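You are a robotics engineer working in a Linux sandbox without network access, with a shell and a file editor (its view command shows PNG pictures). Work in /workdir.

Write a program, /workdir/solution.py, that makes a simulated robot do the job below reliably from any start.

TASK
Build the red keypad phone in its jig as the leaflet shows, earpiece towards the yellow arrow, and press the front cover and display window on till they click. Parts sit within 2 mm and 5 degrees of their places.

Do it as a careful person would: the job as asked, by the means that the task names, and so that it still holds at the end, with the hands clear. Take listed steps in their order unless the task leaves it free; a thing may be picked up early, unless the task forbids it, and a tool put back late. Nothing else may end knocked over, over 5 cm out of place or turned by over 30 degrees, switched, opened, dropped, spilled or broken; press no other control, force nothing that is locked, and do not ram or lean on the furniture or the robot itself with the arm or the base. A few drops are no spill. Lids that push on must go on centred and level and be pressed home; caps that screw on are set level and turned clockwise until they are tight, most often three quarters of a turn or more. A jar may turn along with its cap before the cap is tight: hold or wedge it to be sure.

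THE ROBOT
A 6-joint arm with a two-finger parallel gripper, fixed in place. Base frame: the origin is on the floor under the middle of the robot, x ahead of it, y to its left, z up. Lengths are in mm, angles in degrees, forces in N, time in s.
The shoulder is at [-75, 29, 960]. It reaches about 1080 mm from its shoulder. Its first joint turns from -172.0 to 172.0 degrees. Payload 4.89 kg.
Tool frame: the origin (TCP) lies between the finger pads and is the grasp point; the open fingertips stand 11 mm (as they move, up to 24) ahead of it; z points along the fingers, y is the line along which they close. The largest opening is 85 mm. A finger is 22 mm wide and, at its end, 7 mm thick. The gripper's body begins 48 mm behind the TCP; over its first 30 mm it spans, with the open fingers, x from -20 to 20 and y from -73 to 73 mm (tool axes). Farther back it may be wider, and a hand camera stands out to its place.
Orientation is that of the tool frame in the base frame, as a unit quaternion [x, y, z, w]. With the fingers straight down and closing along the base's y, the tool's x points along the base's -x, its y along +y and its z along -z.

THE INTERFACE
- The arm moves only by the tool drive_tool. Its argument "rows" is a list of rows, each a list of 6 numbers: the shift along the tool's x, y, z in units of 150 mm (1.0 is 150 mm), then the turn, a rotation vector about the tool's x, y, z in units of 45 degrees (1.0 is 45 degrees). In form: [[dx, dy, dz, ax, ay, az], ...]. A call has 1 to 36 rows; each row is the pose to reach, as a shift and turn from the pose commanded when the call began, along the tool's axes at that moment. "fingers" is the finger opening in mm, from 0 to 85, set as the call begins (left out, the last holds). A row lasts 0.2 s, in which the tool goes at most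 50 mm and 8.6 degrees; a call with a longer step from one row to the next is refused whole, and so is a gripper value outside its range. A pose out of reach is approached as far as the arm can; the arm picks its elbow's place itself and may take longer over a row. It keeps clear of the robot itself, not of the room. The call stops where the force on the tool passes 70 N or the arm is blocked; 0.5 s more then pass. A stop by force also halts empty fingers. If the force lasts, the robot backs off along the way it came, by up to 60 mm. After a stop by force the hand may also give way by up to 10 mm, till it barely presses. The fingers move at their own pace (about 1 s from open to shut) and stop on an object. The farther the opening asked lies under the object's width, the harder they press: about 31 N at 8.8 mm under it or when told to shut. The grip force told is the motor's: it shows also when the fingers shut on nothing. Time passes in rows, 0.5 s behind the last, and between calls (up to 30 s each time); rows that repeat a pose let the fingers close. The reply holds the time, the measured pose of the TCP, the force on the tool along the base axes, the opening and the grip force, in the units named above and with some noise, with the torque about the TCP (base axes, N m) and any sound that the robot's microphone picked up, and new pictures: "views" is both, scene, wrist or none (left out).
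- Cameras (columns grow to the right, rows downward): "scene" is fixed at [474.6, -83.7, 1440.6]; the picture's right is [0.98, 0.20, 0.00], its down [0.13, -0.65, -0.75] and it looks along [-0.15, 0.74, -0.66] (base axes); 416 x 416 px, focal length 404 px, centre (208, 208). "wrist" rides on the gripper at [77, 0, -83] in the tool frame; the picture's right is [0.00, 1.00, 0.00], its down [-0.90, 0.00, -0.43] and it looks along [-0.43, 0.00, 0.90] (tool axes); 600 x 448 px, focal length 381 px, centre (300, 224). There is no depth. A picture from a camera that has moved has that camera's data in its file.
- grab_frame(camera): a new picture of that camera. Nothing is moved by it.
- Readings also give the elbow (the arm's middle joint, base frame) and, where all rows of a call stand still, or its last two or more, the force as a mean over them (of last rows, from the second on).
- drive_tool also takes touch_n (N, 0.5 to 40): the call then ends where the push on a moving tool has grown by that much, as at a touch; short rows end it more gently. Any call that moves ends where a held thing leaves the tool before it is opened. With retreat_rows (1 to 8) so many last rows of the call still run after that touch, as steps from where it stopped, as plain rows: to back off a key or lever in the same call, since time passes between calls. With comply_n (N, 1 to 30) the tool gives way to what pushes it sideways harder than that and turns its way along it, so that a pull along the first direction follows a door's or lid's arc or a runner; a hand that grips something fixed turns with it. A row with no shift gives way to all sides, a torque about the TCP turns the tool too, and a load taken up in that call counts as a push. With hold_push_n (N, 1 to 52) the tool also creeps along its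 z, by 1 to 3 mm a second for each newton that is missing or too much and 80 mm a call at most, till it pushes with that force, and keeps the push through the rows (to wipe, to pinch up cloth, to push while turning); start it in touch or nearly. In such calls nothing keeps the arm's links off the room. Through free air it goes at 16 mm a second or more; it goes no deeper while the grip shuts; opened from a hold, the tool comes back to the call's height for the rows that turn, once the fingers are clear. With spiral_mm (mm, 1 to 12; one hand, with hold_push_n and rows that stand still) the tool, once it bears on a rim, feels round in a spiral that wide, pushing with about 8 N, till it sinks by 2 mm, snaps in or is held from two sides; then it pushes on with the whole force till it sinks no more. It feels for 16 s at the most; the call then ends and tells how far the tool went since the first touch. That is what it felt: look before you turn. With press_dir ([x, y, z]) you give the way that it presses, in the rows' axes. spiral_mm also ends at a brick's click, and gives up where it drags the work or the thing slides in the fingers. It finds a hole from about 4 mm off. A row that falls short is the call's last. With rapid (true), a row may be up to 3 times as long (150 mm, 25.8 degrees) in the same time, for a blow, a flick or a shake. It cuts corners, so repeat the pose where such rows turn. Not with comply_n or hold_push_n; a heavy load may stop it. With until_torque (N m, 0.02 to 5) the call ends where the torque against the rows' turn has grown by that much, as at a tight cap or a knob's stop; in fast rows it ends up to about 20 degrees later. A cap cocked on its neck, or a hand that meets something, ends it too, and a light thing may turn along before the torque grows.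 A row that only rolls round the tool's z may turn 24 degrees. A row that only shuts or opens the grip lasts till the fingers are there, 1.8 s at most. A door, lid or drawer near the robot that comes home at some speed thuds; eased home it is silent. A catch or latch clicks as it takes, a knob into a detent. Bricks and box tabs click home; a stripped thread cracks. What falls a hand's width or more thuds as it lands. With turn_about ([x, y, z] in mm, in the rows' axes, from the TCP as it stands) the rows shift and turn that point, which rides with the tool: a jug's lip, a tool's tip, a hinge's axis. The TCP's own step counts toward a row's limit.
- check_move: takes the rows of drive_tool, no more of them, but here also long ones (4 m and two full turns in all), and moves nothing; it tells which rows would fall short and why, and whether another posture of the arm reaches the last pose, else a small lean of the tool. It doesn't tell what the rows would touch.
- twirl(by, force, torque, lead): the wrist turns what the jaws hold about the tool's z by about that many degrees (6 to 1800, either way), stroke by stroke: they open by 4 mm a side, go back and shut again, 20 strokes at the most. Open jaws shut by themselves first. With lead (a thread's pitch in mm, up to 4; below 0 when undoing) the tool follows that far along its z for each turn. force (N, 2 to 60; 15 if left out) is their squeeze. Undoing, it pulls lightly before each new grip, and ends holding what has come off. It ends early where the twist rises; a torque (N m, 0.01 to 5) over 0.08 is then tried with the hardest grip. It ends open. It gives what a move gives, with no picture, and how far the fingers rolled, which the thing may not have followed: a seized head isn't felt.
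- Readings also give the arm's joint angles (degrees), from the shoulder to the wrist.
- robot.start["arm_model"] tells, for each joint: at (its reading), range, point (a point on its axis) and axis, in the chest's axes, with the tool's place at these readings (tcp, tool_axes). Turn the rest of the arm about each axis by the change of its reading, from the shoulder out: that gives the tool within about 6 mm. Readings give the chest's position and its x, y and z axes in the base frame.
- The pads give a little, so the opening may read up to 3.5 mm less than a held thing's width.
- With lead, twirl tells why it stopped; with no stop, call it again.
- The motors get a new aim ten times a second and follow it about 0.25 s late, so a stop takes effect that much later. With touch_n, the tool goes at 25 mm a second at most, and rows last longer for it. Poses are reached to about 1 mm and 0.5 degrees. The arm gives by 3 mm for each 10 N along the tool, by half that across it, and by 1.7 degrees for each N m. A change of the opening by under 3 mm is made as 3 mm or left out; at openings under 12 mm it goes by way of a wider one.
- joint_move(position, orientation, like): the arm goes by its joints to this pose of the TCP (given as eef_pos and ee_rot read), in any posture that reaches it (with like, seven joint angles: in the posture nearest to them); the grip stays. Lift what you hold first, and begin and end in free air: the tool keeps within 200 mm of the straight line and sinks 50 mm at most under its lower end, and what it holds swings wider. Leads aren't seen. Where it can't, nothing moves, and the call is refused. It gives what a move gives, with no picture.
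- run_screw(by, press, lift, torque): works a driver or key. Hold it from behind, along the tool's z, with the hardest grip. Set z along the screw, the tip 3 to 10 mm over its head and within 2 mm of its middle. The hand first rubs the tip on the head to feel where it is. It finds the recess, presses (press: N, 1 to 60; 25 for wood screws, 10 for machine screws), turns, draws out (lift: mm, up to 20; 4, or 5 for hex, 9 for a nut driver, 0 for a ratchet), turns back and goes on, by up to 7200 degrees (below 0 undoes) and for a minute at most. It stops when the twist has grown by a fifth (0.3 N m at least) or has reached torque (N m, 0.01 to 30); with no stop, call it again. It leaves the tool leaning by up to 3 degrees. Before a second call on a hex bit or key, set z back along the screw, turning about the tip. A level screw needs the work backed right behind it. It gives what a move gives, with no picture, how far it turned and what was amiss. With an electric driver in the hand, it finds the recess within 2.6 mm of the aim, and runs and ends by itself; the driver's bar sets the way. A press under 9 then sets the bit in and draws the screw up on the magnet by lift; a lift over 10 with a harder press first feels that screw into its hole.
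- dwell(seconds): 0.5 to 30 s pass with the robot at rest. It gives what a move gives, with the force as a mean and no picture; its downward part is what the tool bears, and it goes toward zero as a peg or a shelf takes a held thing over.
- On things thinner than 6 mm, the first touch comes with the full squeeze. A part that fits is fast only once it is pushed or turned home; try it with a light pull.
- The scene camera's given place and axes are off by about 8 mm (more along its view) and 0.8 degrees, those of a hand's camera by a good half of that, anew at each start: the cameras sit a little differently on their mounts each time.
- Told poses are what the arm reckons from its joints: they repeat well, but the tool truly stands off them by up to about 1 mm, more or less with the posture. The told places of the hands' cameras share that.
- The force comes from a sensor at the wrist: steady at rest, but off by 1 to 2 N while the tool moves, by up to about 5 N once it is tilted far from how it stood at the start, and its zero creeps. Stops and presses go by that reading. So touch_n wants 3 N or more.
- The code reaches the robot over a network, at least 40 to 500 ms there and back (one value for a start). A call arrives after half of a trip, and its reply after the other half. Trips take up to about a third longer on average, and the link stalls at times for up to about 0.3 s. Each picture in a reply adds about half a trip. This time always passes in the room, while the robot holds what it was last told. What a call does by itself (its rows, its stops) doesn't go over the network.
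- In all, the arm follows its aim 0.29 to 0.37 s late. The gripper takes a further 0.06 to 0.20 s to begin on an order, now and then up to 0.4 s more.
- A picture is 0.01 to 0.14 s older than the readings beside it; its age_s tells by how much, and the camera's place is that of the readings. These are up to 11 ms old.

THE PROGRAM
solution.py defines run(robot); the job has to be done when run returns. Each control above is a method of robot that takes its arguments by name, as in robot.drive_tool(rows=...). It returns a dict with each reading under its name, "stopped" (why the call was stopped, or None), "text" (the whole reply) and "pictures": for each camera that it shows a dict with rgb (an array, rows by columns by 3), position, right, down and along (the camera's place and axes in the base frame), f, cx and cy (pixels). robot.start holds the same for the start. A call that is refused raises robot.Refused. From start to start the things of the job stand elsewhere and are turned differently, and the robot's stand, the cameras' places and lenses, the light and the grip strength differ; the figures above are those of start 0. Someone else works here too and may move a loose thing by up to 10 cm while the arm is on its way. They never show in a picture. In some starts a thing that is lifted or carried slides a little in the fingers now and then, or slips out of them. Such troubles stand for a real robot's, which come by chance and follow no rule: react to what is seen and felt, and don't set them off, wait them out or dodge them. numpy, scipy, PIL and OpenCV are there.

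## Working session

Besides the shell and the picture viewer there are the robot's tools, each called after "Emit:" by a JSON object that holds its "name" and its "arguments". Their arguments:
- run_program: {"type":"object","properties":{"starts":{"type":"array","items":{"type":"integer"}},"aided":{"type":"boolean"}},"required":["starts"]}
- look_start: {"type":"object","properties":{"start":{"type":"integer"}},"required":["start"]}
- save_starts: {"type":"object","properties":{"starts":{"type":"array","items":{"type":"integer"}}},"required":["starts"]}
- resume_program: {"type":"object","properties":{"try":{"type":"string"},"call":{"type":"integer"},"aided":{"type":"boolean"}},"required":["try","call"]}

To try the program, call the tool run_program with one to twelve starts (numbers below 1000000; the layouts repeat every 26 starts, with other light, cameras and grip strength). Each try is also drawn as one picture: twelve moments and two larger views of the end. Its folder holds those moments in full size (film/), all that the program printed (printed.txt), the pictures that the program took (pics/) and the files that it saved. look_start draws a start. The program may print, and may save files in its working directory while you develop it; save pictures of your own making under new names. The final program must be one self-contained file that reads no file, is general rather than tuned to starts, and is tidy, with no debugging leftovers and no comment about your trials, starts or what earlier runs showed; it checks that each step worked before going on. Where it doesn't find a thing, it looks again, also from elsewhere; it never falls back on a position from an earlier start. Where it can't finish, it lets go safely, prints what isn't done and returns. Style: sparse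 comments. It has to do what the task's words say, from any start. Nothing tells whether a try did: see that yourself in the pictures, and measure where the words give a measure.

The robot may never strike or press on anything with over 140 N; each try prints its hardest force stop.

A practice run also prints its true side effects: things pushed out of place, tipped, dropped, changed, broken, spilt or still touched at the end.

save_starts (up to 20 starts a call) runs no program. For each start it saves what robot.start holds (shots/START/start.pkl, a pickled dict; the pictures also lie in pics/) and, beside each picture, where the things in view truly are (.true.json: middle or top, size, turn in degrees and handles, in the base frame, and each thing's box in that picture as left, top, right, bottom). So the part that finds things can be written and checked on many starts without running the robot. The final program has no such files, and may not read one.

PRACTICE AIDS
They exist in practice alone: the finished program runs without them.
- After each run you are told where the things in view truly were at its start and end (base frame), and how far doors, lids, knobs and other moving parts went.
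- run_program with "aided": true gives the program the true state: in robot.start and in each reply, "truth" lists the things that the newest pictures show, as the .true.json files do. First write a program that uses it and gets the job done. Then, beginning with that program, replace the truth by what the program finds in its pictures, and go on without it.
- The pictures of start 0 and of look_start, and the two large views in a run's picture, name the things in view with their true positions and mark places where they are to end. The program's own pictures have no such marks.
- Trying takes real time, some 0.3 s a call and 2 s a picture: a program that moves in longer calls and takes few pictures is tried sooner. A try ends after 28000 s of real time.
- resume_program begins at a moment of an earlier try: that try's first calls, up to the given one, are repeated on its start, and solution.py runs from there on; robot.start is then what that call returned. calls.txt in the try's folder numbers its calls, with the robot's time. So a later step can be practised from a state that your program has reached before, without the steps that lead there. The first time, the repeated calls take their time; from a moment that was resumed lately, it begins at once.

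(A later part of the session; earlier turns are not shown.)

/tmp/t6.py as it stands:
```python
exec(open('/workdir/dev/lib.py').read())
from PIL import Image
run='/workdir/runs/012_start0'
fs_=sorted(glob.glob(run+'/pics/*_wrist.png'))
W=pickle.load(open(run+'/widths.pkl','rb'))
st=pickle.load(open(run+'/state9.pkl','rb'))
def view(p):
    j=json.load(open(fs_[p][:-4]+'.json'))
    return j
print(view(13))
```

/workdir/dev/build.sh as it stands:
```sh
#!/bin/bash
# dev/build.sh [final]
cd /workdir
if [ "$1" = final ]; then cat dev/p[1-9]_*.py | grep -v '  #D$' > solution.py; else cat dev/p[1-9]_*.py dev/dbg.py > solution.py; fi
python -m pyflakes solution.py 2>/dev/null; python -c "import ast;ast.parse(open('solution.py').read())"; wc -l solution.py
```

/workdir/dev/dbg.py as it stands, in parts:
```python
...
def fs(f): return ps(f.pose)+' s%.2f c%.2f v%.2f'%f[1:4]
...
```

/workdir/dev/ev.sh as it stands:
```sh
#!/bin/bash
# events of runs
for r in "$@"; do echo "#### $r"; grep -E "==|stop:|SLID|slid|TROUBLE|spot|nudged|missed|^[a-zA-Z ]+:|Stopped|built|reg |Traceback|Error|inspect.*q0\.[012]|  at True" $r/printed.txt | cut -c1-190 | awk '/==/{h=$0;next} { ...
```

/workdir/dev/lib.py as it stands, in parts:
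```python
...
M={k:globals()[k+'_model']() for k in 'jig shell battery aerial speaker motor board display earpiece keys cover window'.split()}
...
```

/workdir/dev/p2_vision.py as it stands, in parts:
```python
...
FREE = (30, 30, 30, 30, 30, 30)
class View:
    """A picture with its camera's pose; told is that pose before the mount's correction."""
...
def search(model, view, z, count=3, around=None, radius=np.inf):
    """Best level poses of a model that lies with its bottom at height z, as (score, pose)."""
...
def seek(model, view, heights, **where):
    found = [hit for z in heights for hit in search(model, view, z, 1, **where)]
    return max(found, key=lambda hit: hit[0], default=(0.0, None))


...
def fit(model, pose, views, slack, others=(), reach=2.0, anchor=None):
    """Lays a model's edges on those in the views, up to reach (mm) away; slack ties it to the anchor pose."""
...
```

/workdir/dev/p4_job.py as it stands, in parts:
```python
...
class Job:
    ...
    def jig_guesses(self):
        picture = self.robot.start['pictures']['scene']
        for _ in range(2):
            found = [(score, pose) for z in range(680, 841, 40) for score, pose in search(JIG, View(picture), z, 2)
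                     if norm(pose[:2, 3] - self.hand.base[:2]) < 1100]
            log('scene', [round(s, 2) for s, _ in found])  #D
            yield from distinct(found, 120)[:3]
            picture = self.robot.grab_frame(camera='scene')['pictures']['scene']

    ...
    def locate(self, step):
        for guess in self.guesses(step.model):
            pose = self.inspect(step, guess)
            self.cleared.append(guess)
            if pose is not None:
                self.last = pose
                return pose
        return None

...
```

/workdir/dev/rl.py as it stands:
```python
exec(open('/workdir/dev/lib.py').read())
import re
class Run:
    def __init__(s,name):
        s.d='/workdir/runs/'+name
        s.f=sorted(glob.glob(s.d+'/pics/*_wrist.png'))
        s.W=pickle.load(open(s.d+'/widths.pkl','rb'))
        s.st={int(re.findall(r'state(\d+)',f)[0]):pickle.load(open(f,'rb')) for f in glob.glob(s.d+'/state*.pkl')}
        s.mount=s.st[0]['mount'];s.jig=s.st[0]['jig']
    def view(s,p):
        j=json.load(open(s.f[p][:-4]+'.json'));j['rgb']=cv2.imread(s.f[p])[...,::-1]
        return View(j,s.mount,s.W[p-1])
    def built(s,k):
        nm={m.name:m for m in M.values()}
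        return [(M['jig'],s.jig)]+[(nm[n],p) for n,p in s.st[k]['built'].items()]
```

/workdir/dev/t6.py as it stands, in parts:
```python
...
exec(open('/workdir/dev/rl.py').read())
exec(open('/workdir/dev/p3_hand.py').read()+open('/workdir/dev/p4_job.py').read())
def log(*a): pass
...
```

```bash
cd /workdir && python - <<'E'
s=open('/workdir/dev/p4_job.py').read()
s=s.replace("""            self.cleared.append(guess)
            if pose is not None:
                self.last = pose
""","""            if pose is not None:
                self.last = pose
                self.cleared.append(pose)
""")
open('/workdir/dev/p4_job.py','w').write(s)
E
cat > /tmp/j1.py <<'E'
exec(open('/workdir/dev/rl.py').read())
J=M['jig']
def ld(f):
    j=json.load(open(f[:-4]+'.json'));j['rgb']=cv2.imread(f)[...,::-1];return j
d='/workdir/runs/015_start3/pics/'
t=time.time()
found=[h for z in range(680,841,40) for h in search(J,View(ld(d+'000_scene.png')),z,2)]
print([(round(s,2),p[:3,3].round()) for s,p in found],time.time()-t)
g=max([h for h in found if h[1][2,3]==680],key=lambda h:h[0])[1]
v=View(ld(d+'003_wrist.png'),opening=85)
for z in g[2,3]+np.arange(-96,97,12):
    print(z,[(round(s,2),p[:2,3].round()) for s,p in search(J,v,z,1,g[:3,3],150)])
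print(time.time()-t)
_,p=seek(J,v,g[2,3]+np.arange(-96,97,12),around=g[:3,3],radius=150)
print(fs(fit(J,p,[v],FREE,reach=5)))
E
python /tmp/j1.py
```

```text
[(0.62, array([393., 751., 680.])), (0.29, array([ 448., 1362.,  680.])), (0.74, array([409., 720., 720.])), (0.27, array([ 470., 1299.,  720.])), (0.54, array([423., 688., 760.])), (0.25, array([ 482., 1240.,  760.])), (0.4, array([444., 657., 800.])), (0.23, array([ 528., 1149.,  800.])), (0.3, array([445., 624., 840.])), (0.25, array([ 599., 1031.,  840.]))] 26.9202823638916
584.0 [(0.22, array([437., 696.]))]
596.0 [(0.21, array([420., 690.]))]
608.0 [(0.21, array([418., 686.]))]
620.0 [(0.2, array([505., 800.]))]
632.0 [(0.2, array([498., 791.]))]
644.0 [(0.2, array([494., 783.]))]
656.0 [(0.22, array([488., 774.]))]
668.0 [(0.23, array([481., 766.]))]
680.0 [(0.22, array([462., 751.]))]
692.0 [(0.25, array([460., 707.]))]
704.0 [(0.3, array([452., 703.]))]
716.0 [(0.34, array([443., 705.]))]
728.0 [(0.44, array([441., 707.]))]
740.0 [(0.62, array([439., 707.]))]
752.0 [(0.69, array([433., 703.]))]
764.0 [(0.51, array([424., 696.]))]
776.0 [(0.37, array([416., 690.]))]
32.562591314315796
[ 431.89  701.82  751.50 |  0.41 -0.27  -44.94] s0.74 c0.87 v0.66
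```

```bash
cd /workdir && sed -i 's/for z in range(680, 841, 40)/for z in (700, 760, 820)/' dev/p4_job.py && dev/build.sh
```

```text
1273 solution.py
```

Emit:
{"name": "run_program", "arguments": {"starts": [3,4,6,8,9,11]}}

```text
start 3: the program ran to its end; ended at 796 s after 357 calls; force stops 0; side effects: none; picture: runs/016_start3/film.png
truly, at the start (base frame, mm): red back shell middle [133.0, 691.0, 746.0], turned -11.0 degrees; small white battery middle [259.0, 944.0, 755.0], turned -48.0 degrees; round loudspeaker middle [673.0, 504.0, 755.0], turned -42.0 degrees; orange aerial block middle [204.0, 893.0, 755.0], turned -48.0 degrees; blue shaker motor middle [640.0, 467.0, 755.0], turned -42.0 degrees; long green circuit board middle [279.0, 863.0, 754.0], turned -48.0 degrees; small display middle [595.0, 520.0, 754.0], turned -42.0 degrees; silver earpiece middle [178.0, 870.0, 754.0], turned -48.0 degrees; rubber key mat middle [651.0, 581.0, 756.0], turned -42.0 degrees; red front cover middle [563.0, 602.0, 749.0], turned -42.0 degrees; display window middle [717.0, 545.0, 754.0], turned -42.0 degrees; green swab tube middle [115.0, 924.0, 777.0], turned -45.0 degrees; left phone parts board middle [284.0, 858.0, 746.0], turned -48.0 degrees
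truly, at the end (base frame, mm): red back shell middle [431.0, 701.0, 758.0], turned -45.0 degrees; long green circuit board middle [432.0, 701.0, 762.0], turned -45.0 degrees; small display middle [448.0, 718.0, 764.0], turned -45.0 degrees; rubber key mat middle [415.0, 684.0, 766.0], turned -45.0 degrees; red front cover middle [431.0, 701.0, 764.0], turned -45.0 degrees; display window middle [448.0, 717.0, 769.0], turned -46.0 degrees; keypad phone leaflet middle [662.0, 838.0, 873.0], turned -40.0 degrees; left phone parts board middle [284.0, 858.0, 746.0], turned -48.0 degrees; right phone parts board middle [620.0, 558.0, 746.0], turned -42.0 degrees
12   press 1.07 [0.0, -1.4, 7.9] []
c315 p112   press 0.67 [-0.5, -2.8, 11.9] []
c316 p112   press 0.57 [0.7, -1.3, 13.9] []
c317 p112   press 0.37 [0.2, -2.3, 17.7] []
c318 p112    SOUND ['heard: snap']
c318 p112   press -0.83 [-2.8, -4.9, 19.9] ['heard: snap']
c319 p112   press -0.63 [-3.3, -4.7, 24.4] []
c321 p112   stop: stopped in row 3: the held thing left the tool; the commanded pose is now the measured one [ 432.70  701.50  801.20 | -0.04  0.11 -135.44] [0.9, -0.1, -0.1]
c322 p112 == display window
c322 p112   hits [(0.67, [312.0, 92.0, -0.0]), (0.42, [239.0, 63.0, -0.0]), (0.34, [166.0, 1.0, -0.0]), (0.25, [-295.0, 59.0, -0.0]), (0.24, [-295.0, 39.0, -0.0])]
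c326 p114     twin 0.34 0.34 0.29
c326 p114   inspect [ 717.91  545.65  752.64 |  0.03 -0.18  137.77] s0.45 c0.86 v1.00 q0.34 [311.48  93.37  -0.69]
c328 p115   before [-0.05 -0.17  0.02  0.18  0.03  0.33] s0.52 c0.95 v1.00
c330 p115   at False high -0.38
c332 p116   gripped 40.00 17.90 [ 0.61 -0.07 -0.2   0.13 -0.26 -0.25] s0.51 c0.93 v0.86
c335 p117     base [ 0.03 -0.38 -0.01  0.01 -0.    0.08] s0.57 c0.62 v0.75
c335 p117   held [-0.01 -0.05  0.    0.02 -0.08 -0.03] s0.56 c0.82 v0.86 off [ 0.85  0.06 12.48 -0.01  0.19 -0.11]
c337 p118     base [-0.03  0.06  0.04  0.01 -0.    0.07] s0.53 c0.65 v0.63
c337 p118   held [-0.02 -0.01 -0.01  0.01 -0.05  0.02] s0.56 c0.88 v0.86 off [-0.26  0.39  4.05 -0.03  0.22 -0.14]
c338 p118   down [0.2, -0.6, 1.8]
c339 p119     base [-0.03 -0.04 -0.01  0.   -0.    0.05] s0.51 c0.74 v0.61
c339 p119   held [-0.08 -0.01 -0.   -0.01 -0.07  0.06] s0.54 c0.90 v0.86 off [-0.26  0.45  2.37 -0.04  0.17 -0.13]
c345 p121     base [ 0.04  0.    0.04  0.    0.   -0.06] s0.57 c0.70 v0.75
c345 p121     twin 0.41 0.41 0.27
c345 p121   inspect [ 448.72  717.30  769.76 |  0.94  0.19  134.02] s0.56 c0.73 v1.00 q0.41 [-0.1  23.84 16.66]
c345 p121   CHECK [-0.16 -0.02  1.87 -0.96 -0.19 -0.61]
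c347 p121   FEEL 1.87
c348 p121   press 1.57 [0.6, -0.6, 4.3] []
c349 p121   press 1.37 [0.0, -1.1, 8.6] []
c350 p121   press 1.07 [-1.1, -2.6, 12.1] []
c351 p121   press 0.87 [-1.4, -2.8, 14.4] []
c352 p121   press 0.67 [-0.1, -1.8, 17.4] []
c353 p121    SOUND ['heard: snap']
c353 p121   press -0.23 [-2.7, -4.8, 19.4] ['heard: snap']
c354 p121   press -0.73 [-0.5, -3.3, 21.2] []
c355 p121   stop: stopped in row 4: the held thing left the tool; the commanded pose is now the measured one [ 448.00  717.30  796.40 | -0.04  0.11 -136.10] [0.9, -0.5, -0.1]
The phone is built.
c357 p121 cpu 172.10

start 4: the program ran to its end; ended at 378 s after 205 calls; force stops 0; side effects: none; picture: runs/016_start4/film.png
truly, at the start (base frame, mm): red back shell middle [142.0, 708.0, 746.0], turned -70.0 degrees; small white battery middle [336.0, 856.0, 755.0], turned -44.0 degrees; orange aerial block middle [284.0, 802.0, 755.0], turned -44.0 degrees; long green circuit board middle [360.0, 777.0, 754.0], turned -44.0 degrees; small display middle [565.0, 368.0, 754.0], turned -25.0 degrees; rubber key mat middle [600.0, 443.0, 756.0], turned -25.0 degrees; red front cover middle [510.0, 437.0, 749.0], turned -25.0 degrees; display window middle [673.0, 428.0, 754.0], turned -25.0 degrees
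truly, at the end (base frame, mm): red back shell middle [507.0, 625.0, 761.0], turned -44.0 degrees; small white battery middle [336.0, 856.0, 755.0], turned -44.0 degrees; orange aerial block middle [284.0, 802.0, 755.0], turned -44.0 degrees; long green circuit board middle [360.0, 777.0, 754.0], turned -44.0 degrees; small display middle [565.0, 368.0, 754.0], turned -25.0 degrees; rubber key mat middle [600.0, 443.0, 756.0], turned -25.0 degrees; red front cover middle [510.0, 437.0, 749.0], turned -25.0 degrees; display window middle [673.0, 428.0, 754.0], turned -25.0 degrees; keypad phone leaflet middle [638.0, 807.0, 873.0], turned -49.0 degrees; right phone parts board middle [578.0, 411.0, 746.0], turned -25.0 degrees; left phone parts board middle [365.0, 772.0, 746.0], turned -44.0 degrees; blue pump cap middle [247.0, 881.0, 753.0], turned -45.0 degrees; green swab tube middle [186.0, 853.0, 777.0], turned -45.0 degrees
q0.48 [7.39 0.84 2.74]
c142 p52   spot [  -0. -140.  -12.   -0.    0.   90.] 0.01
c144 p53   before [ 0.86 -0.87  0.14  0.27  0.02  0.  ] s0.64 c0.66 v0.80
c146 p53   at True high 5.90
back shell: something is in the way of the fingers
c146 p53   TROUBLE [ 538.30  651.00  781.10 | -5.72 -0.31 -134.07]
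c152 p55     twin 0.47 0.47 0.38
c152 p55   inspect [ 513.58  623.83  754.20 | -0.25 -6.11  -43.99] s0.72 c0.65 v0.99 q0.47 [7.25 0.98 2.83]
c154 p56   before [ 1.24 -0.94  0.19  0.29  0.08  0.  ] s0.65 c0.61 v0.99
c156 p56   at True high 4.21
back shell: something is in the way of the fingers
c156 p56   TROUBLE [ 512.00  624.20  781.40 | -6.02 -0.19 -134.06]
c162 p58     twin 0.46 0.46 0.37
c162 p58   inspect [ 513.56  623.81  754.15 | -0.22 -5.98  -44.02] s0.72 c0.63 v0.99 q0.46 [7.25 0.96 2.79]
c164 p59   before [ 0.95 -0.83  0.19  0.24 -0.05  0.  ] s0.66 c0.57 v0.99
c166 p59   at True high 3.88
back shell: something is in the way of the fingers
c166 p59   TROUBLE [ 511.90  624.50  781.00 | -5.77 -0.20 -134.17]
c172 p61     twin 0.48 0.48 0.38
c172 p61   inspect [ 513.56  623.82  754.09 | -0.22 -5.96  -44.03] s0.72 c0.67 v0.99 q0.48 [7.24 0.96 2.73]
c174 p62   spot [  -0. -140.  -12.   -0.    0.   90.] 0.01
c176 p63   before [ 1.04 -0.98  0.21  0.23  0.08 -0.02] s0.64 c0.59 v0.99
c178 p63   at True high 5.90
back shell: something is in the way of the fingers
c178 p63   TROUBLE [ 512.70  624.00  781.20 | -5.56 -0.12 -133.91]
c184 p65     twin 0.46 0.46 0.38
c184 p65   inspect [ 513.57  623.83  754.17 | -0.24 -6.08  -44.05] s0.72 c0.64 v0.99 q0.46 [7.24 0.98 2.8 ]
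c186 p66   spot [  -0. -140.  -12.   -0.    0.   90.] 0.01
c188 p67   before [ 0.85 -0.7   0.15  0.23  0.12  0.  ] s0.67 c0.60 v0.99
c190 p67   at True high 6.11
back shell: something is in the way of the fingers
c190 p67   TROUBLE [ 511.80  624.80  781.40 | -5.96 -0.03 -134.16]
c196 p69     twin 0.47 0.47 0.39
c196 p69   inspect [ 513.57  623.84  754.15 | -0.19 -6.04  -44.13] s0.72 c0.65 v0.99 q0.47 [7.23 0.98 2.79]
c198 p70   spot [  -0. -140.  -12.   -0.    0.   90.] 0.01
c200 p71   before [ 1.   -1.05  0.07 -0.16 -0.04  0.03] s0.67 c0.61 v0.76
c202 p71   at True high 5.76
back shell: something is in the way of the fingers
c202 p71   TROUBLE [ 485.40  597.40  781.20 | -6.02 -0.18 -134.28]
Stopped: the back shell could not be fitted. Not fitted: back shell, battery, aerial block, loudspeaker, shaker motor, circuit board, display, earpiece, key mat, front cover, display window.
c205 p71 cpu 68.56

start 6: the program ran to its end; ended at 743 s after 345 calls; force stops 0; side effects: none; picture: runs/016_start6/film.png
truly, at the start (base frame, mm): red back shell middle [285.0, 569.0, 749.0], turned 5.0 degrees; small white battery middle [239.0, 835.0, 755.0], turned -40.0 degrees; round loudspeaker middle [631.0, 424.0, 755.0], turned -45.0 degrees; orange aerial block middle [191.0, 778.0, 755.0], turned -40.0 degrees; blue shaker motor middle [595.0, 389.0, 755.0], turned -45.0 degrees; long green circuit board middle [269.0, 758.0, 754.0], turned -40.0 degrees; small display middle [555.0, 444.0, 754.0], turned -45.0 degrees; silver earpiece middle [168.0, 751.0, 754.0], turned -40.0 degrees; rubber key mat middle [614.0, 502.0, 756.0], turned -45.0 degrees; red front cover middle [527.0, 528.0, 749.0], turned -45.0 degrees; display window middle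 [677.0, 463.0, 754.0], turned -45.0 degrees; right phone parts board middle [582.0, 481.0, 746.0], turned -45.0 degrees
truly, at the end (base frame, mm): red back shell middle [431.0, 630.0, 758.0], turned -45.0 degrees; small display middle [446.0, 647.0, 764.0], turned -45.0 degrees; rubber key mat middle [414.0, 614.0, 766.0], turned -45.0 degrees; red front cover middle [431.0, 630.0, 764.0], turned -45.0 degrees; display window middle [448.0, 647.0, 769.0], turned -45.0 degrees; keypad phone leaflet middle [600.0, 805.0, 873.0], turned -55.0 degrees; left phone parts board middle [274.0, 753.0, 746.0], turned -40.0 degrees; right phone parts board middle [582.0, 481.0, 746.0], turned -45.0 degrees; blue pump cap middle [176.0, 881.0, 753.0], turned -45.0 degrees; green swab tube middle [115.0, 854.0, 777.0], turned -45.0 degrees; white spray pump middle [137.0, 921.0, 758.0], turned -45.0 degrees
54] s0.64 c0.77 v1.00 q0.48 [-0.44  0.12  9.03]
c298 p108   CHECK [-0.04  0.29  1.06  0.02  0.1  -0.34]
c300 p108   FEEL 1.36
c301 p108   press 1.16 [0.1, -1.6, 5.4] []
c302 p108   press 0.86 [-0.4, -2.6, 9.0] []
c303 p108   press 0.46 [-0.1, -1.7, 12.7] []
c304 p108   press 0.36 [-2.0, -3.8, 15.6] []
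c305 p108   press 0.06 [-1.1, -3.4, 19.2] []
c306 p108    SOUND ['heard: snap']
c306 p108   press -1.14 [-3.7, -6.1, 22.1] ['heard: snap']
c307 p108   press -0.84 [-4.2, -5.8, 26.8] []
c308 p108   stop: stopped in row 4: the held thing left the tool; the commanded pose is now the measured one [ 430.90  630.10  792.70 | -0.04  0.11 -135.59] [0.1, -1.2, 0.6]
c309 p108 == display window
c309 p108   hits [(0.7, [292.0, 55.0, 1.0]), (0.42, [219.0, 32.0, 0.0]), (0.37, [141.0, -26.0, 0.0]), (0.23, [-279.0, -2.0, -1.0]), (0.22, [210.0, -57.0, 1.0])]
c313 p110     twin 0.39 0.39 0.32
c313 p110   inspect [ 677.10  463.20  753.21 | -0.08  0.01  134.44] s0.52 c0.95 v1.00 q0.39 [291.76  56.99   0.8 ]
c315 p111   before [ 0.07 -0.09  0.02  0.22  0.01  0.14] s0.61 c0.99 v1.00
c318 p111   at False high -0.38
c320 p112   gripped 40.10 18.90 [ 0.27 -0.1  -0.22 -0.17 -0.33  0.27] s0.60 c0.98 v0.87
c323 p113     base [ 0.01  0.19 -0.    0.    0.    0.07] s0.61 c0.68 v0.75
c323 p113   held [-0.01 -0.03 -0.01 -0.02  0.09 -0.08] s0.66 c0.82 v0.86 off [ 0.17 -0.12 11.86 -0.13  0.25 -0.11]
c325 p114     base [ 0.02  0.08  0.    0.   -0.   -0.04] s0.64 c0.64 v0.69
c325 p114   held [ 0.02 -0.04 -0.   -0.02  0.11 -0.04] s0.60 c0.87 v0.86 off [ 0.26 -0.14  4.5  -0.05 -0.23 -0.04]
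c326 p114   down [0.2, -1.1, 1.0]
c327 p115     base [ 0.05 -0.03  0.01  0.    0.   -0.09] s0.58 c0.78 v0.65
c327 p115   held [-0.06 -0.02 -0.02  0.02  0.1  -0.05] s0.60 c0.84 v0.87 off [ 0.08 -0.16  2.24  0.   -0.21  0.05]
c333 p117     base [-0.11  0.    0.04  0.    0.    0.13] s0.66 c0.75 v0.75
c333 p117     twin 0.46 0.46 0.29
c333 p117   inspect [ 447.46  646.37  769.78 | -0.39 -0.11  134.62] s0.62 c0.77 v1.00 q0.46 [-0.09 23.42 16.79]
c333 p117   CHECK [ 0.25 -0.45  1.8   0.38  0.11  0.08]
c335 p117   FEEL 1.78
c336 p117   press 1.58 [0.2, -1.4, 5.3] []
c337 p117   press 1.28 [-0.4, -2.1, 9.4] []
c338 p117   press 0.98 [0.3, -1.8, 12.8] []
c339 p117   press 0.88 [-0.7, -1.9, 14.5] []
c340 p117   press 0.58 [-1.5, -3.0, 17.9] []
c341 p117    SOUND ['heard: snap']
c341 p117   press -0.12 [-4.8, -4.9, 21.1] ['heard: snap']
c342 p117   press -0.12 [-4.9, -6.2, 24.8] []
The phone is built.
c345 p117 cpu 166.35

start 8: the program ran to its end; ended at 491 s after 267 calls; force stops 0; side effects: none; picture: runs/016_start8/film.png
truly, at the start (base frame, mm): red back shell middle [370.0, 704.0, 750.0], turned 137.0 degrees; small white battery middle [322.0, 931.0, 755.0], turned -48.0 degrees; round loudspeaker middle [741.0, 501.0, 755.0], turned -48.0 degrees; blue shaker motor middle [704.0, 468.0, 755.0], turned -48.0 degrees; long green circuit board middle [341.0, 850.0, 754.0], turned -48.0 degrees; small display middle [666.0, 526.0, 754.0], turned -48.0 degrees; rubber key mat middle [728.0, 581.0, 756.0], turned -48.0 degrees; red front cover middle [619.0, 614.0, 749.0], turned -30.0 degrees; display window middle [789.0, 537.0, 754.0], turned -48.0 degrees
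truly, at the end (base frame, mm): red back shell middle [537.0, 735.0, 758.0], turned -45.0 degrees; small white battery middle [327.0, 899.0, 748.0], turned -49.0 degrees; round loudspeaker middle [741.0, 501.0, 755.0], turned -48.0 degrees; orange aerial block middle [265.0, 885.0, 755.0], turned -48.0 degrees; blue shaker motor middle [704.0, 468.0, 755.0], turned -48.0 degrees; long green circuit board middle [336.0, 863.0, 754.0], turned -55.0 degrees; small display middle [666.0, 526.0, 754.0], turned -48.0 degrees; silver earpiece middle [239.0, 862.0, 754.0], turned -48.0 degrees; rubber key mat middle [728.0, 581.0, 756.0], turned -48.0 degrees; red front cover middle [619.0, 614.0, 749.0], turned -30.0 degrees; display window middle [789.0, 537.0, 754.0], turned -48.0 degrees; left phone parts board middle [344.0, 849.0, 746.0], turned -48.0 degrees; green swab tube middle [221.0, 960.0, 777.0], turned -45.0 degrees; blue pump cap middle [283.0, 987.0, 753.0], turned -45.0 degrees; short dust brush middle [178.0, 996.0, 782.0], turned -45.0 degrees; white spray pump middle [243.0, 1027.0, 758.0], turned -45.0 degrees
efore [-2.59  0.22 -0.   -0.05  0.16 -0.55] s0.37 c0.85 v1.00
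c190 p61   at False high 0.20
c191 p61   missed 49.20 0.00
battery: the fingers missed it
c191 p61   TROUBLE [ 309.60  827.10  770.30 | -0.60  0.63   40.75]
c198 p63     twin 0.41 0.40 0.40
c198 p63   inspect [ 318.72  837.81  748.75 |  1.58  0.79   40.21] s0.54 c0.83 v1.00 q0.41 [-228.29  -82.66   -2.1 ]
c200 p64   spot [   0. -140.  -12.    0.    0.    0.] 0.01
c203 p65   before [-2.13 -0.18  0.   -0.04  0.1  -1.85] s0.36 c0.86 v1.00
c207 p65   at False high -0.29
c208 p65   missed 49.20 0.30
battery: the fingers missed it
c208 p65   TROUBLE [ 325.90  842.70  770.20 | -1.68  0.63   38.55]
c215 p67     twin 0.42 0.42 0.41
c215 p67   inspect [ 317.82  839.57  748.37 |  1.05  0.86   38.64] s0.56 c0.86 v1.00 q0.42 [-230.17  -82.05   -2.47]
c217 p68   spot [   0. -140.  -12.    0.    0.    0.] 0.01
c220 p69   before [-2.73  0.39 -0.   -0.08  0.19 -0.8 ] s0.37 c0.88 v1.00
c222 p69   at False high -0.22
c223 p69   missed 49.60 0.50
battery: the fingers missed it
c223 p69   TROUBLE [ 324.00  845.10  770.40 | -0.91  0.90   37.82]
c230 p71     twin 0.42 0.42 0.41
c230 p71   inspect [ 316.45  842.28  748.34 |  0.50  1.24   37.34] s0.56 c0.84 v1.00 q0.42 [-233.05  -81.11   -2.5 ]
c233 p72   before [-2.71  0.34  0.   -0.02  0.13 -0.54] s0.42 c0.88 v1.00
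c235 p72   at False high -0.10
c236 p72   missed 49.20 0.10
battery: the fingers missed it
c236 p72   TROUBLE [ 314.60  841.00  771.00 | -0.66  1.59   37.10]
c243 p74     twin 0.42 0.42 0.37
c243 p74   inspect [ 315.28  844.67  748.18 |  0.42  0.84   35.74] s0.57 c0.86 v1.00 q0.42 [-235.57  -80.25   -2.66]
c246 p75   before [-2.72  0.43  0.   -0.05  0.19 -0.48] s0.39 c0.90 v1.00
c248 p75   at False high 0.27
c249 p75   missed 49.60 0.60
battery: the fingers missed it
c249 p75   TROUBLE [ 313.70  843.20  771.80 | -0.42  1.31   35.64]
c256 p77     twin 0.42 0.42 0.37
c256 p77   inspect [ 314.25  846.11  748.41 |  0.54  1.38   35.37] s0.56 c0.84 v1.00 q0.42 [-237.32  -79.96   -2.43]
c258 p78   spot [   0. -140.  -12.    0.    0.    0.] 0.01
c261 p79   before [-2.68  0.25 -0.02 -0.04 -0.02 -0.26] s0.41 c0.90 v1.00
c263 p79   at False high -0.65
c264 p79   missed 49.60 0.40
battery: the fingers missed it
c264 p79   TROUBLE [ 313.00  844.60  770.50 | -0.38  1.20   35.03]
Stopped: the battery could not be fitted. Not fitted: battery, aerial block, loudspeaker, shaker motor, circuit board, display, earpiece, key mat, front cover, display window.
c267 p79 cpu 64.40

start 9: the program ran to its end; ended at 676 s after 355 calls; force stops 0; side effects: none; picture: runs/016_start9/film.png
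truly, at the start (base frame, mm): red back shell middle [321.0, 719.0, 749.0], turned 58.0 degrees; small white battery middle [298.0, 903.0, 755.0], turned -32.0 degrees; round loudspeaker middle [635.0, 443.0, 755.0], turned -64.0 degrees; orange aerial block middle [258.0, 839.0, 755.0], turned -32.0 degrees; blue shaker motor middle [590.0, 421.0, 755.0], turned -64.0 degrees; long green circuit board middle [338.0, 830.0, 754.0], turned -32.0 degrees; small display middle [569.0, 486.0, 754.0], turned -64.0 degrees; rubber key mat middle [643.0, 523.0, 756.0], turned -64.0 degrees; red front cover middle [569.0, 575.0, 749.0], turned -64.0 degrees; display window middle [691.0, 465.0, 754.0], turned -64.0 degrees; right phone parts board middle [606.0, 513.0, 746.0], turned -64.0 degrees
truly, at the end (base frame, mm): red back shell middle [502.0, 701.0, 758.0], turned -45.0 degrees; small display middle [518.0, 718.0, 764.0], turned -44.0 degrees; rubber key mat middle [485.0, 684.0, 766.0], turned -44.0 degrees; red front cover middle [502.0, 701.0, 764.0], turned -45.0 degrees; display window middle [518.0, 718.0, 769.0], turned -45.0 degrees; keypad phone leaflet middle [656.0, 878.0, 873.0], turned -41.0 degrees; left phone parts board middle [344.0, 826.0, 746.0], turned -32.0 degrees; right phone parts board middle [606.0, 513.0, 746.0], turned -64.0 degrees
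0.8, -0.8, 6.8] []
c312 p108   press 0.35 [-2.7, -0.4, 10.3] []
c313 p108   press 0.35 [-0.9, -0.5, 11.9] []
c314 p108   press 0.05 [-2.9, -2.7, 15.9] []
c315 p108    SOUND ['heard: snap']
c315 p108   press -0.75 [-2.8, -1.9, 18.0] ['heard: snap']
c316 p108   press -0.85 [-5.3, -2.6, 21.2] []
c317 p108   stop: stopped in row 4: the held thing left the tool; the commanded pose is now the measured one [ 502.30  701.40  791.40 | -0.11 -0.04 -134.97] [0.1, 0.6, -1.4]
c318 p108 == display window
c318 p108   hits [(0.71, [300.0, -32.0, 0.0]), (0.52, [201.0, -107.0, 0.0]), (0.51, [196.0, -104.0, 0.0]), (0.47, [223.0, -34.0, 0.0]), (0.28, [126.0, -64.0, 0.0])]
c322 p110     twin 0.37 0.37 0.29
c322 p110   inspect [ 690.65  465.04  752.55 | -0.38 -0.58  116.15] s0.49 c0.75 v1.00 q0.37 [299.76 -32.08   0.33]
c324 p111   before [-0.17  0.35  0.01  0.11  0.    0.07] s0.62 c0.84 v1.00
c326 p111   at False high -0.02
c328 p112   gripped 40.00 17.40 [ 0.71  0.02  0.44 -0.06 -0.07  0.26] s0.69 c0.84 v0.86
c331 p113     base [-0.   -0.25  0.03  0.01 -0.    0.06] s0.62 c0.65 v0.72
c331 p113   held [ 0.02 -0.02 -0.   -0.05 -0.02 -0.03] s0.68 c0.81 v0.86 off [ 0.2   0.64 10.87 -0.05  0.22 -0.4 ]
c333 p114     base [ 0.04  0.22  0.02 -0.   -0.   -0.05] s0.61 c0.76 v0.68
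c333 p114   held [-0.02 -0.02  0.01 -0.02 -0.03 -0.05] s0.63 c0.86 v0.86 off [ 0.43 -0.34  4.37 -0.11 -0.43  0.14]
c335 p115     base [-0.12 -0.06  0.01  0.   -0.    0.17] s0.60 c0.68 v0.68
c335 p115   held [-0.06 -0.01 -0.01 -0.01 -0.05 -0.08] s0.65 c0.83 v0.85 off [ 0.44 -0.24  4.46  0.01  0.04 -0.07]
c336 p115   down [-0.1, 0.0, -0.8]
c337 p116     base [ 0.16 -0.19  0.01  0.01 -0.   -0.17] s0.61 c0.77 v0.63
c337 p116   held [-0.03 -0.01 -0.   -0.03 -0.    0.04] s0.67 c0.83 v0.85 off [ 0.2   0.03  1.37 -0.01  0.09  0.23]
c343 p118     base [-0.05  0.12  0.03  0.01 -0.   -0.03] s0.66 c0.78 v0.80
c343 p118     twin 0.49 0.49 0.32
c343 p118   inspect [ 518.71  716.76  769.15 |  0.28 -0.04  135.10] s0.65 c0.76 v1.00 q0.49 [ 0.   23.43 16.78]
c343 p118   CHECK [ 0.24 -0.41  1.71 -0.31  0.04  0.21]
c345 p118   FEEL 1.42
c346 p118   press 1.22 [-1.3, 0.2, 3.7] []
c347 p118   press 1.02 [-1.7, -0.4, 7.3] []
c348 p118   press 0.82 [-0.7, 0.3, 10.6] []
c349 p118   press 0.72 [-1.0, 0.3, 12.1] []
c350 p118   press 0.52 [-1.6, -0.3, 15.7] []
c351 p118    SOUND ['heard: snap']
c351 p118   press -0.38 [-4.1, -3.3, 17.8] ['heard: snap']
c352 p118   press -0.48 [-4.5, -3.8, 21.5] []
The phone is built.
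c355 p118 cpu 169.54

start 11: the program ran to its end; ended at 879 s after 402 calls; force stops 0; side effects: none; picture: runs/016_start11/film.png
truly, at the start (base frame, mm): red back shell middle [300.0, 657.0, 750.0], turned -75.0 degrees; small white battery middle [283.0, 886.0, 755.0], turned -47.0 degrees; round loudspeaker middle [553.0, 366.0, 755.0], turned -54.0 degrees; orange aerial block middle [228.0, 834.0, 755.0], turned -47.0 degrees; blue shaker motor middle [512.0, 336.0, 755.0], turned -54.0 degrees; long green circuit board middle [304.0, 805.0, 754.0], turned -47.0 degrees; small display middle [480.0, 397.0, 754.0], turned -54.0 degrees; silver earpiece middle [203.0, 810.0, 754.0], turned -47.0 degrees; rubber key mat middle [547.0, 446.0, 756.0], turned -54.0 degrees; red front cover middle [466.0, 484.0, 749.0], turned -54.0 degrees; display window middle [604.0, 397.0, 754.0], turned -54.0 degrees; right phone parts board middle [513.0, 429.0, 746.0], turned -54.0 degrees
truly, at the end (base frame, mm): red back shell middle [466.0, 666.0, 758.0], turned -45.0 degrees; small display middle [483.0, 683.0, 764.0], turned -45.0 degrees; rubber key mat middle [450.0, 650.0, 766.0], turned -45.0 degrees; red front cover middle [466.0, 666.0, 764.0], turned -45.0 degrees; display window middle [483.0, 682.0, 769.0], turned -45.0 degrees; keypad phone leaflet middle [616.0, 856.0, 873.0], turned -43.0 degrees; left phone parts board middle [309.0, 800.0, 746.0], turned -47.0 degrees; right phone parts board middle [513.0, 429.0, 746.0], turned -54.0 degrees; blue pump cap middle [212.0, 916.0, 753.0], turned -45.0 degrees; green swab tube middle [150.0, 889.0, 777.0], turned -51.0 degrees; white spray pump middle [172.0, 956.0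, 758.0], turned -45.0 degrees
4 [0.2, -0.8, 4.3] []
c359 p126   press 0.74 [-0.1, -1.1, 7.8] []
c360 p126   press 0.64 [-1.2, -2.6, 11.5] []
c361 p126   press 0.54 [-0.9, -1.0, 13.4] []
c362 p126    SOUND ['heard: snap']
c362 p126   press -0.16 [-3.0, -2.0, 15.4] ['heard: snap']
c363 p126   press -0.36 [-3.7, -3.0, 20.4] []
c364 p126   stop: stopped in row 4: the held thing left the tool; the commanded pose is now the measured one [ 466.70  665.70  790.70 | -0.11 -0.04 -134.97] [0.2, -1.0, -0.1]
c365 p126 == display window
c365 p126   hits [(0.71, [287.0, -92.0, 0.0]), (0.42, [201.0, -179.0, 0.0]), (0.41, [124.0, -153.0, 0.0]), (0.34, [195.0, -182.0, 0.0]), (0.31, [123.0, -150.0, 0.0])]
c369 p128     twin 0.34 0.34 0.25
c369 p128   inspect [ 604.56  397.30  751.27 | -0.49 -0.62  126.29] s0.45 c0.76 v1.00 q0.34 [286.69 -92.17  -0.09]
c371 p129   before [0.03 0.14 0.01 0.23 0.06 0.25] s0.57 c0.89 v1.00
c373 p129   at False high -0.23
c375 p130   gripped 40.00 17.60 [-0.13 -0.07 -0.08 -0.13  0.02  0.05] s0.57 c0.91 v0.87
c378 p131     base [-0.53 -0.41 -0.    0.    0.    0.11] s0.58 c0.57 v0.68
c378 p131   held [-0.05 -0.03  0.   -0.05  0.04 -0.05] s0.62 c0.81 v0.87 off [ 0.07  1.15 11.21  0.16  0.18 -0.35]
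c380 p132     base [-0.04  0.    0.03  0.01 -0.    0.06] s0.57 c0.60 v0.61
c380 p132   held [-0.04 -0.03  0.   -0.03  0.04 -0.08] s0.60 c0.85 v0.87 off [ 0.66  0.02  4.36 -0.28 -0.02  0.09]
c382 p133     base [-0.03  0.05  0.01  0.   -0.    0.03] s0.57 c0.74 v0.66
c382 p133   held [-0.04 -0.02  0.   -0.03  0.04 -0.09] s0.60 c0.84 v0.87 off [-0.2  -0.41  4.34 -0.29 -0.02  0.04]
c383 p133   down [-0.3, -1.0, 0.9]
c384 p134     base [ 0.04 -0.63 -0.01  0.   -0.   -0.05] s0.56 c0.71 v0.56
c384 p134   held [-0.04 -0.01  0.01 -0.04  0.05 -0.09] s0.60 c0.83 v0.87 off [-0.27  0.26  2.02 -0.29 -0.02  0.08]
c390 p136     base [-0.01  0.2   0.04  0.    0.    0.01] s0.63 c0.73 v0.66
c390 p136     twin 0.38 0.38 0.26
c390 p136   inspect [ 482.37  681.68  768.24 | -0.42  0.19  -44.86] s0.54 c0.71 v1.00 q0.38 [-0.67 22.87 16.66]
c390 p136   CHECK [-0.22 -0.31  1.74 -0.44  0.19  0.1 ]
c392 p136   FEEL 1.56
c393 p136   press 1.26 [-0.1, -0.7, 3.3] []
c394 p136   press 1.06 [-0.4, -0.8, 7.3] []
c395 p136   press 0.76 [-0.2, -0.1, 10.6] []
c396 p136   press 0.66 [-0.5, -0.2, 12.7] []
c397 p136   press 0.46 [0.1, -0.7, 16.1] []
c398 p136    SOUND ['heard: snap']
c398 p136   press -0.44 [0.0, -1.8, 18.8] ['heard: snap']
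c399 p136   press -0.54 [-0.8, -2.8, 22.6] []
The phone is built.
c402 p136 cpu 180.06
```

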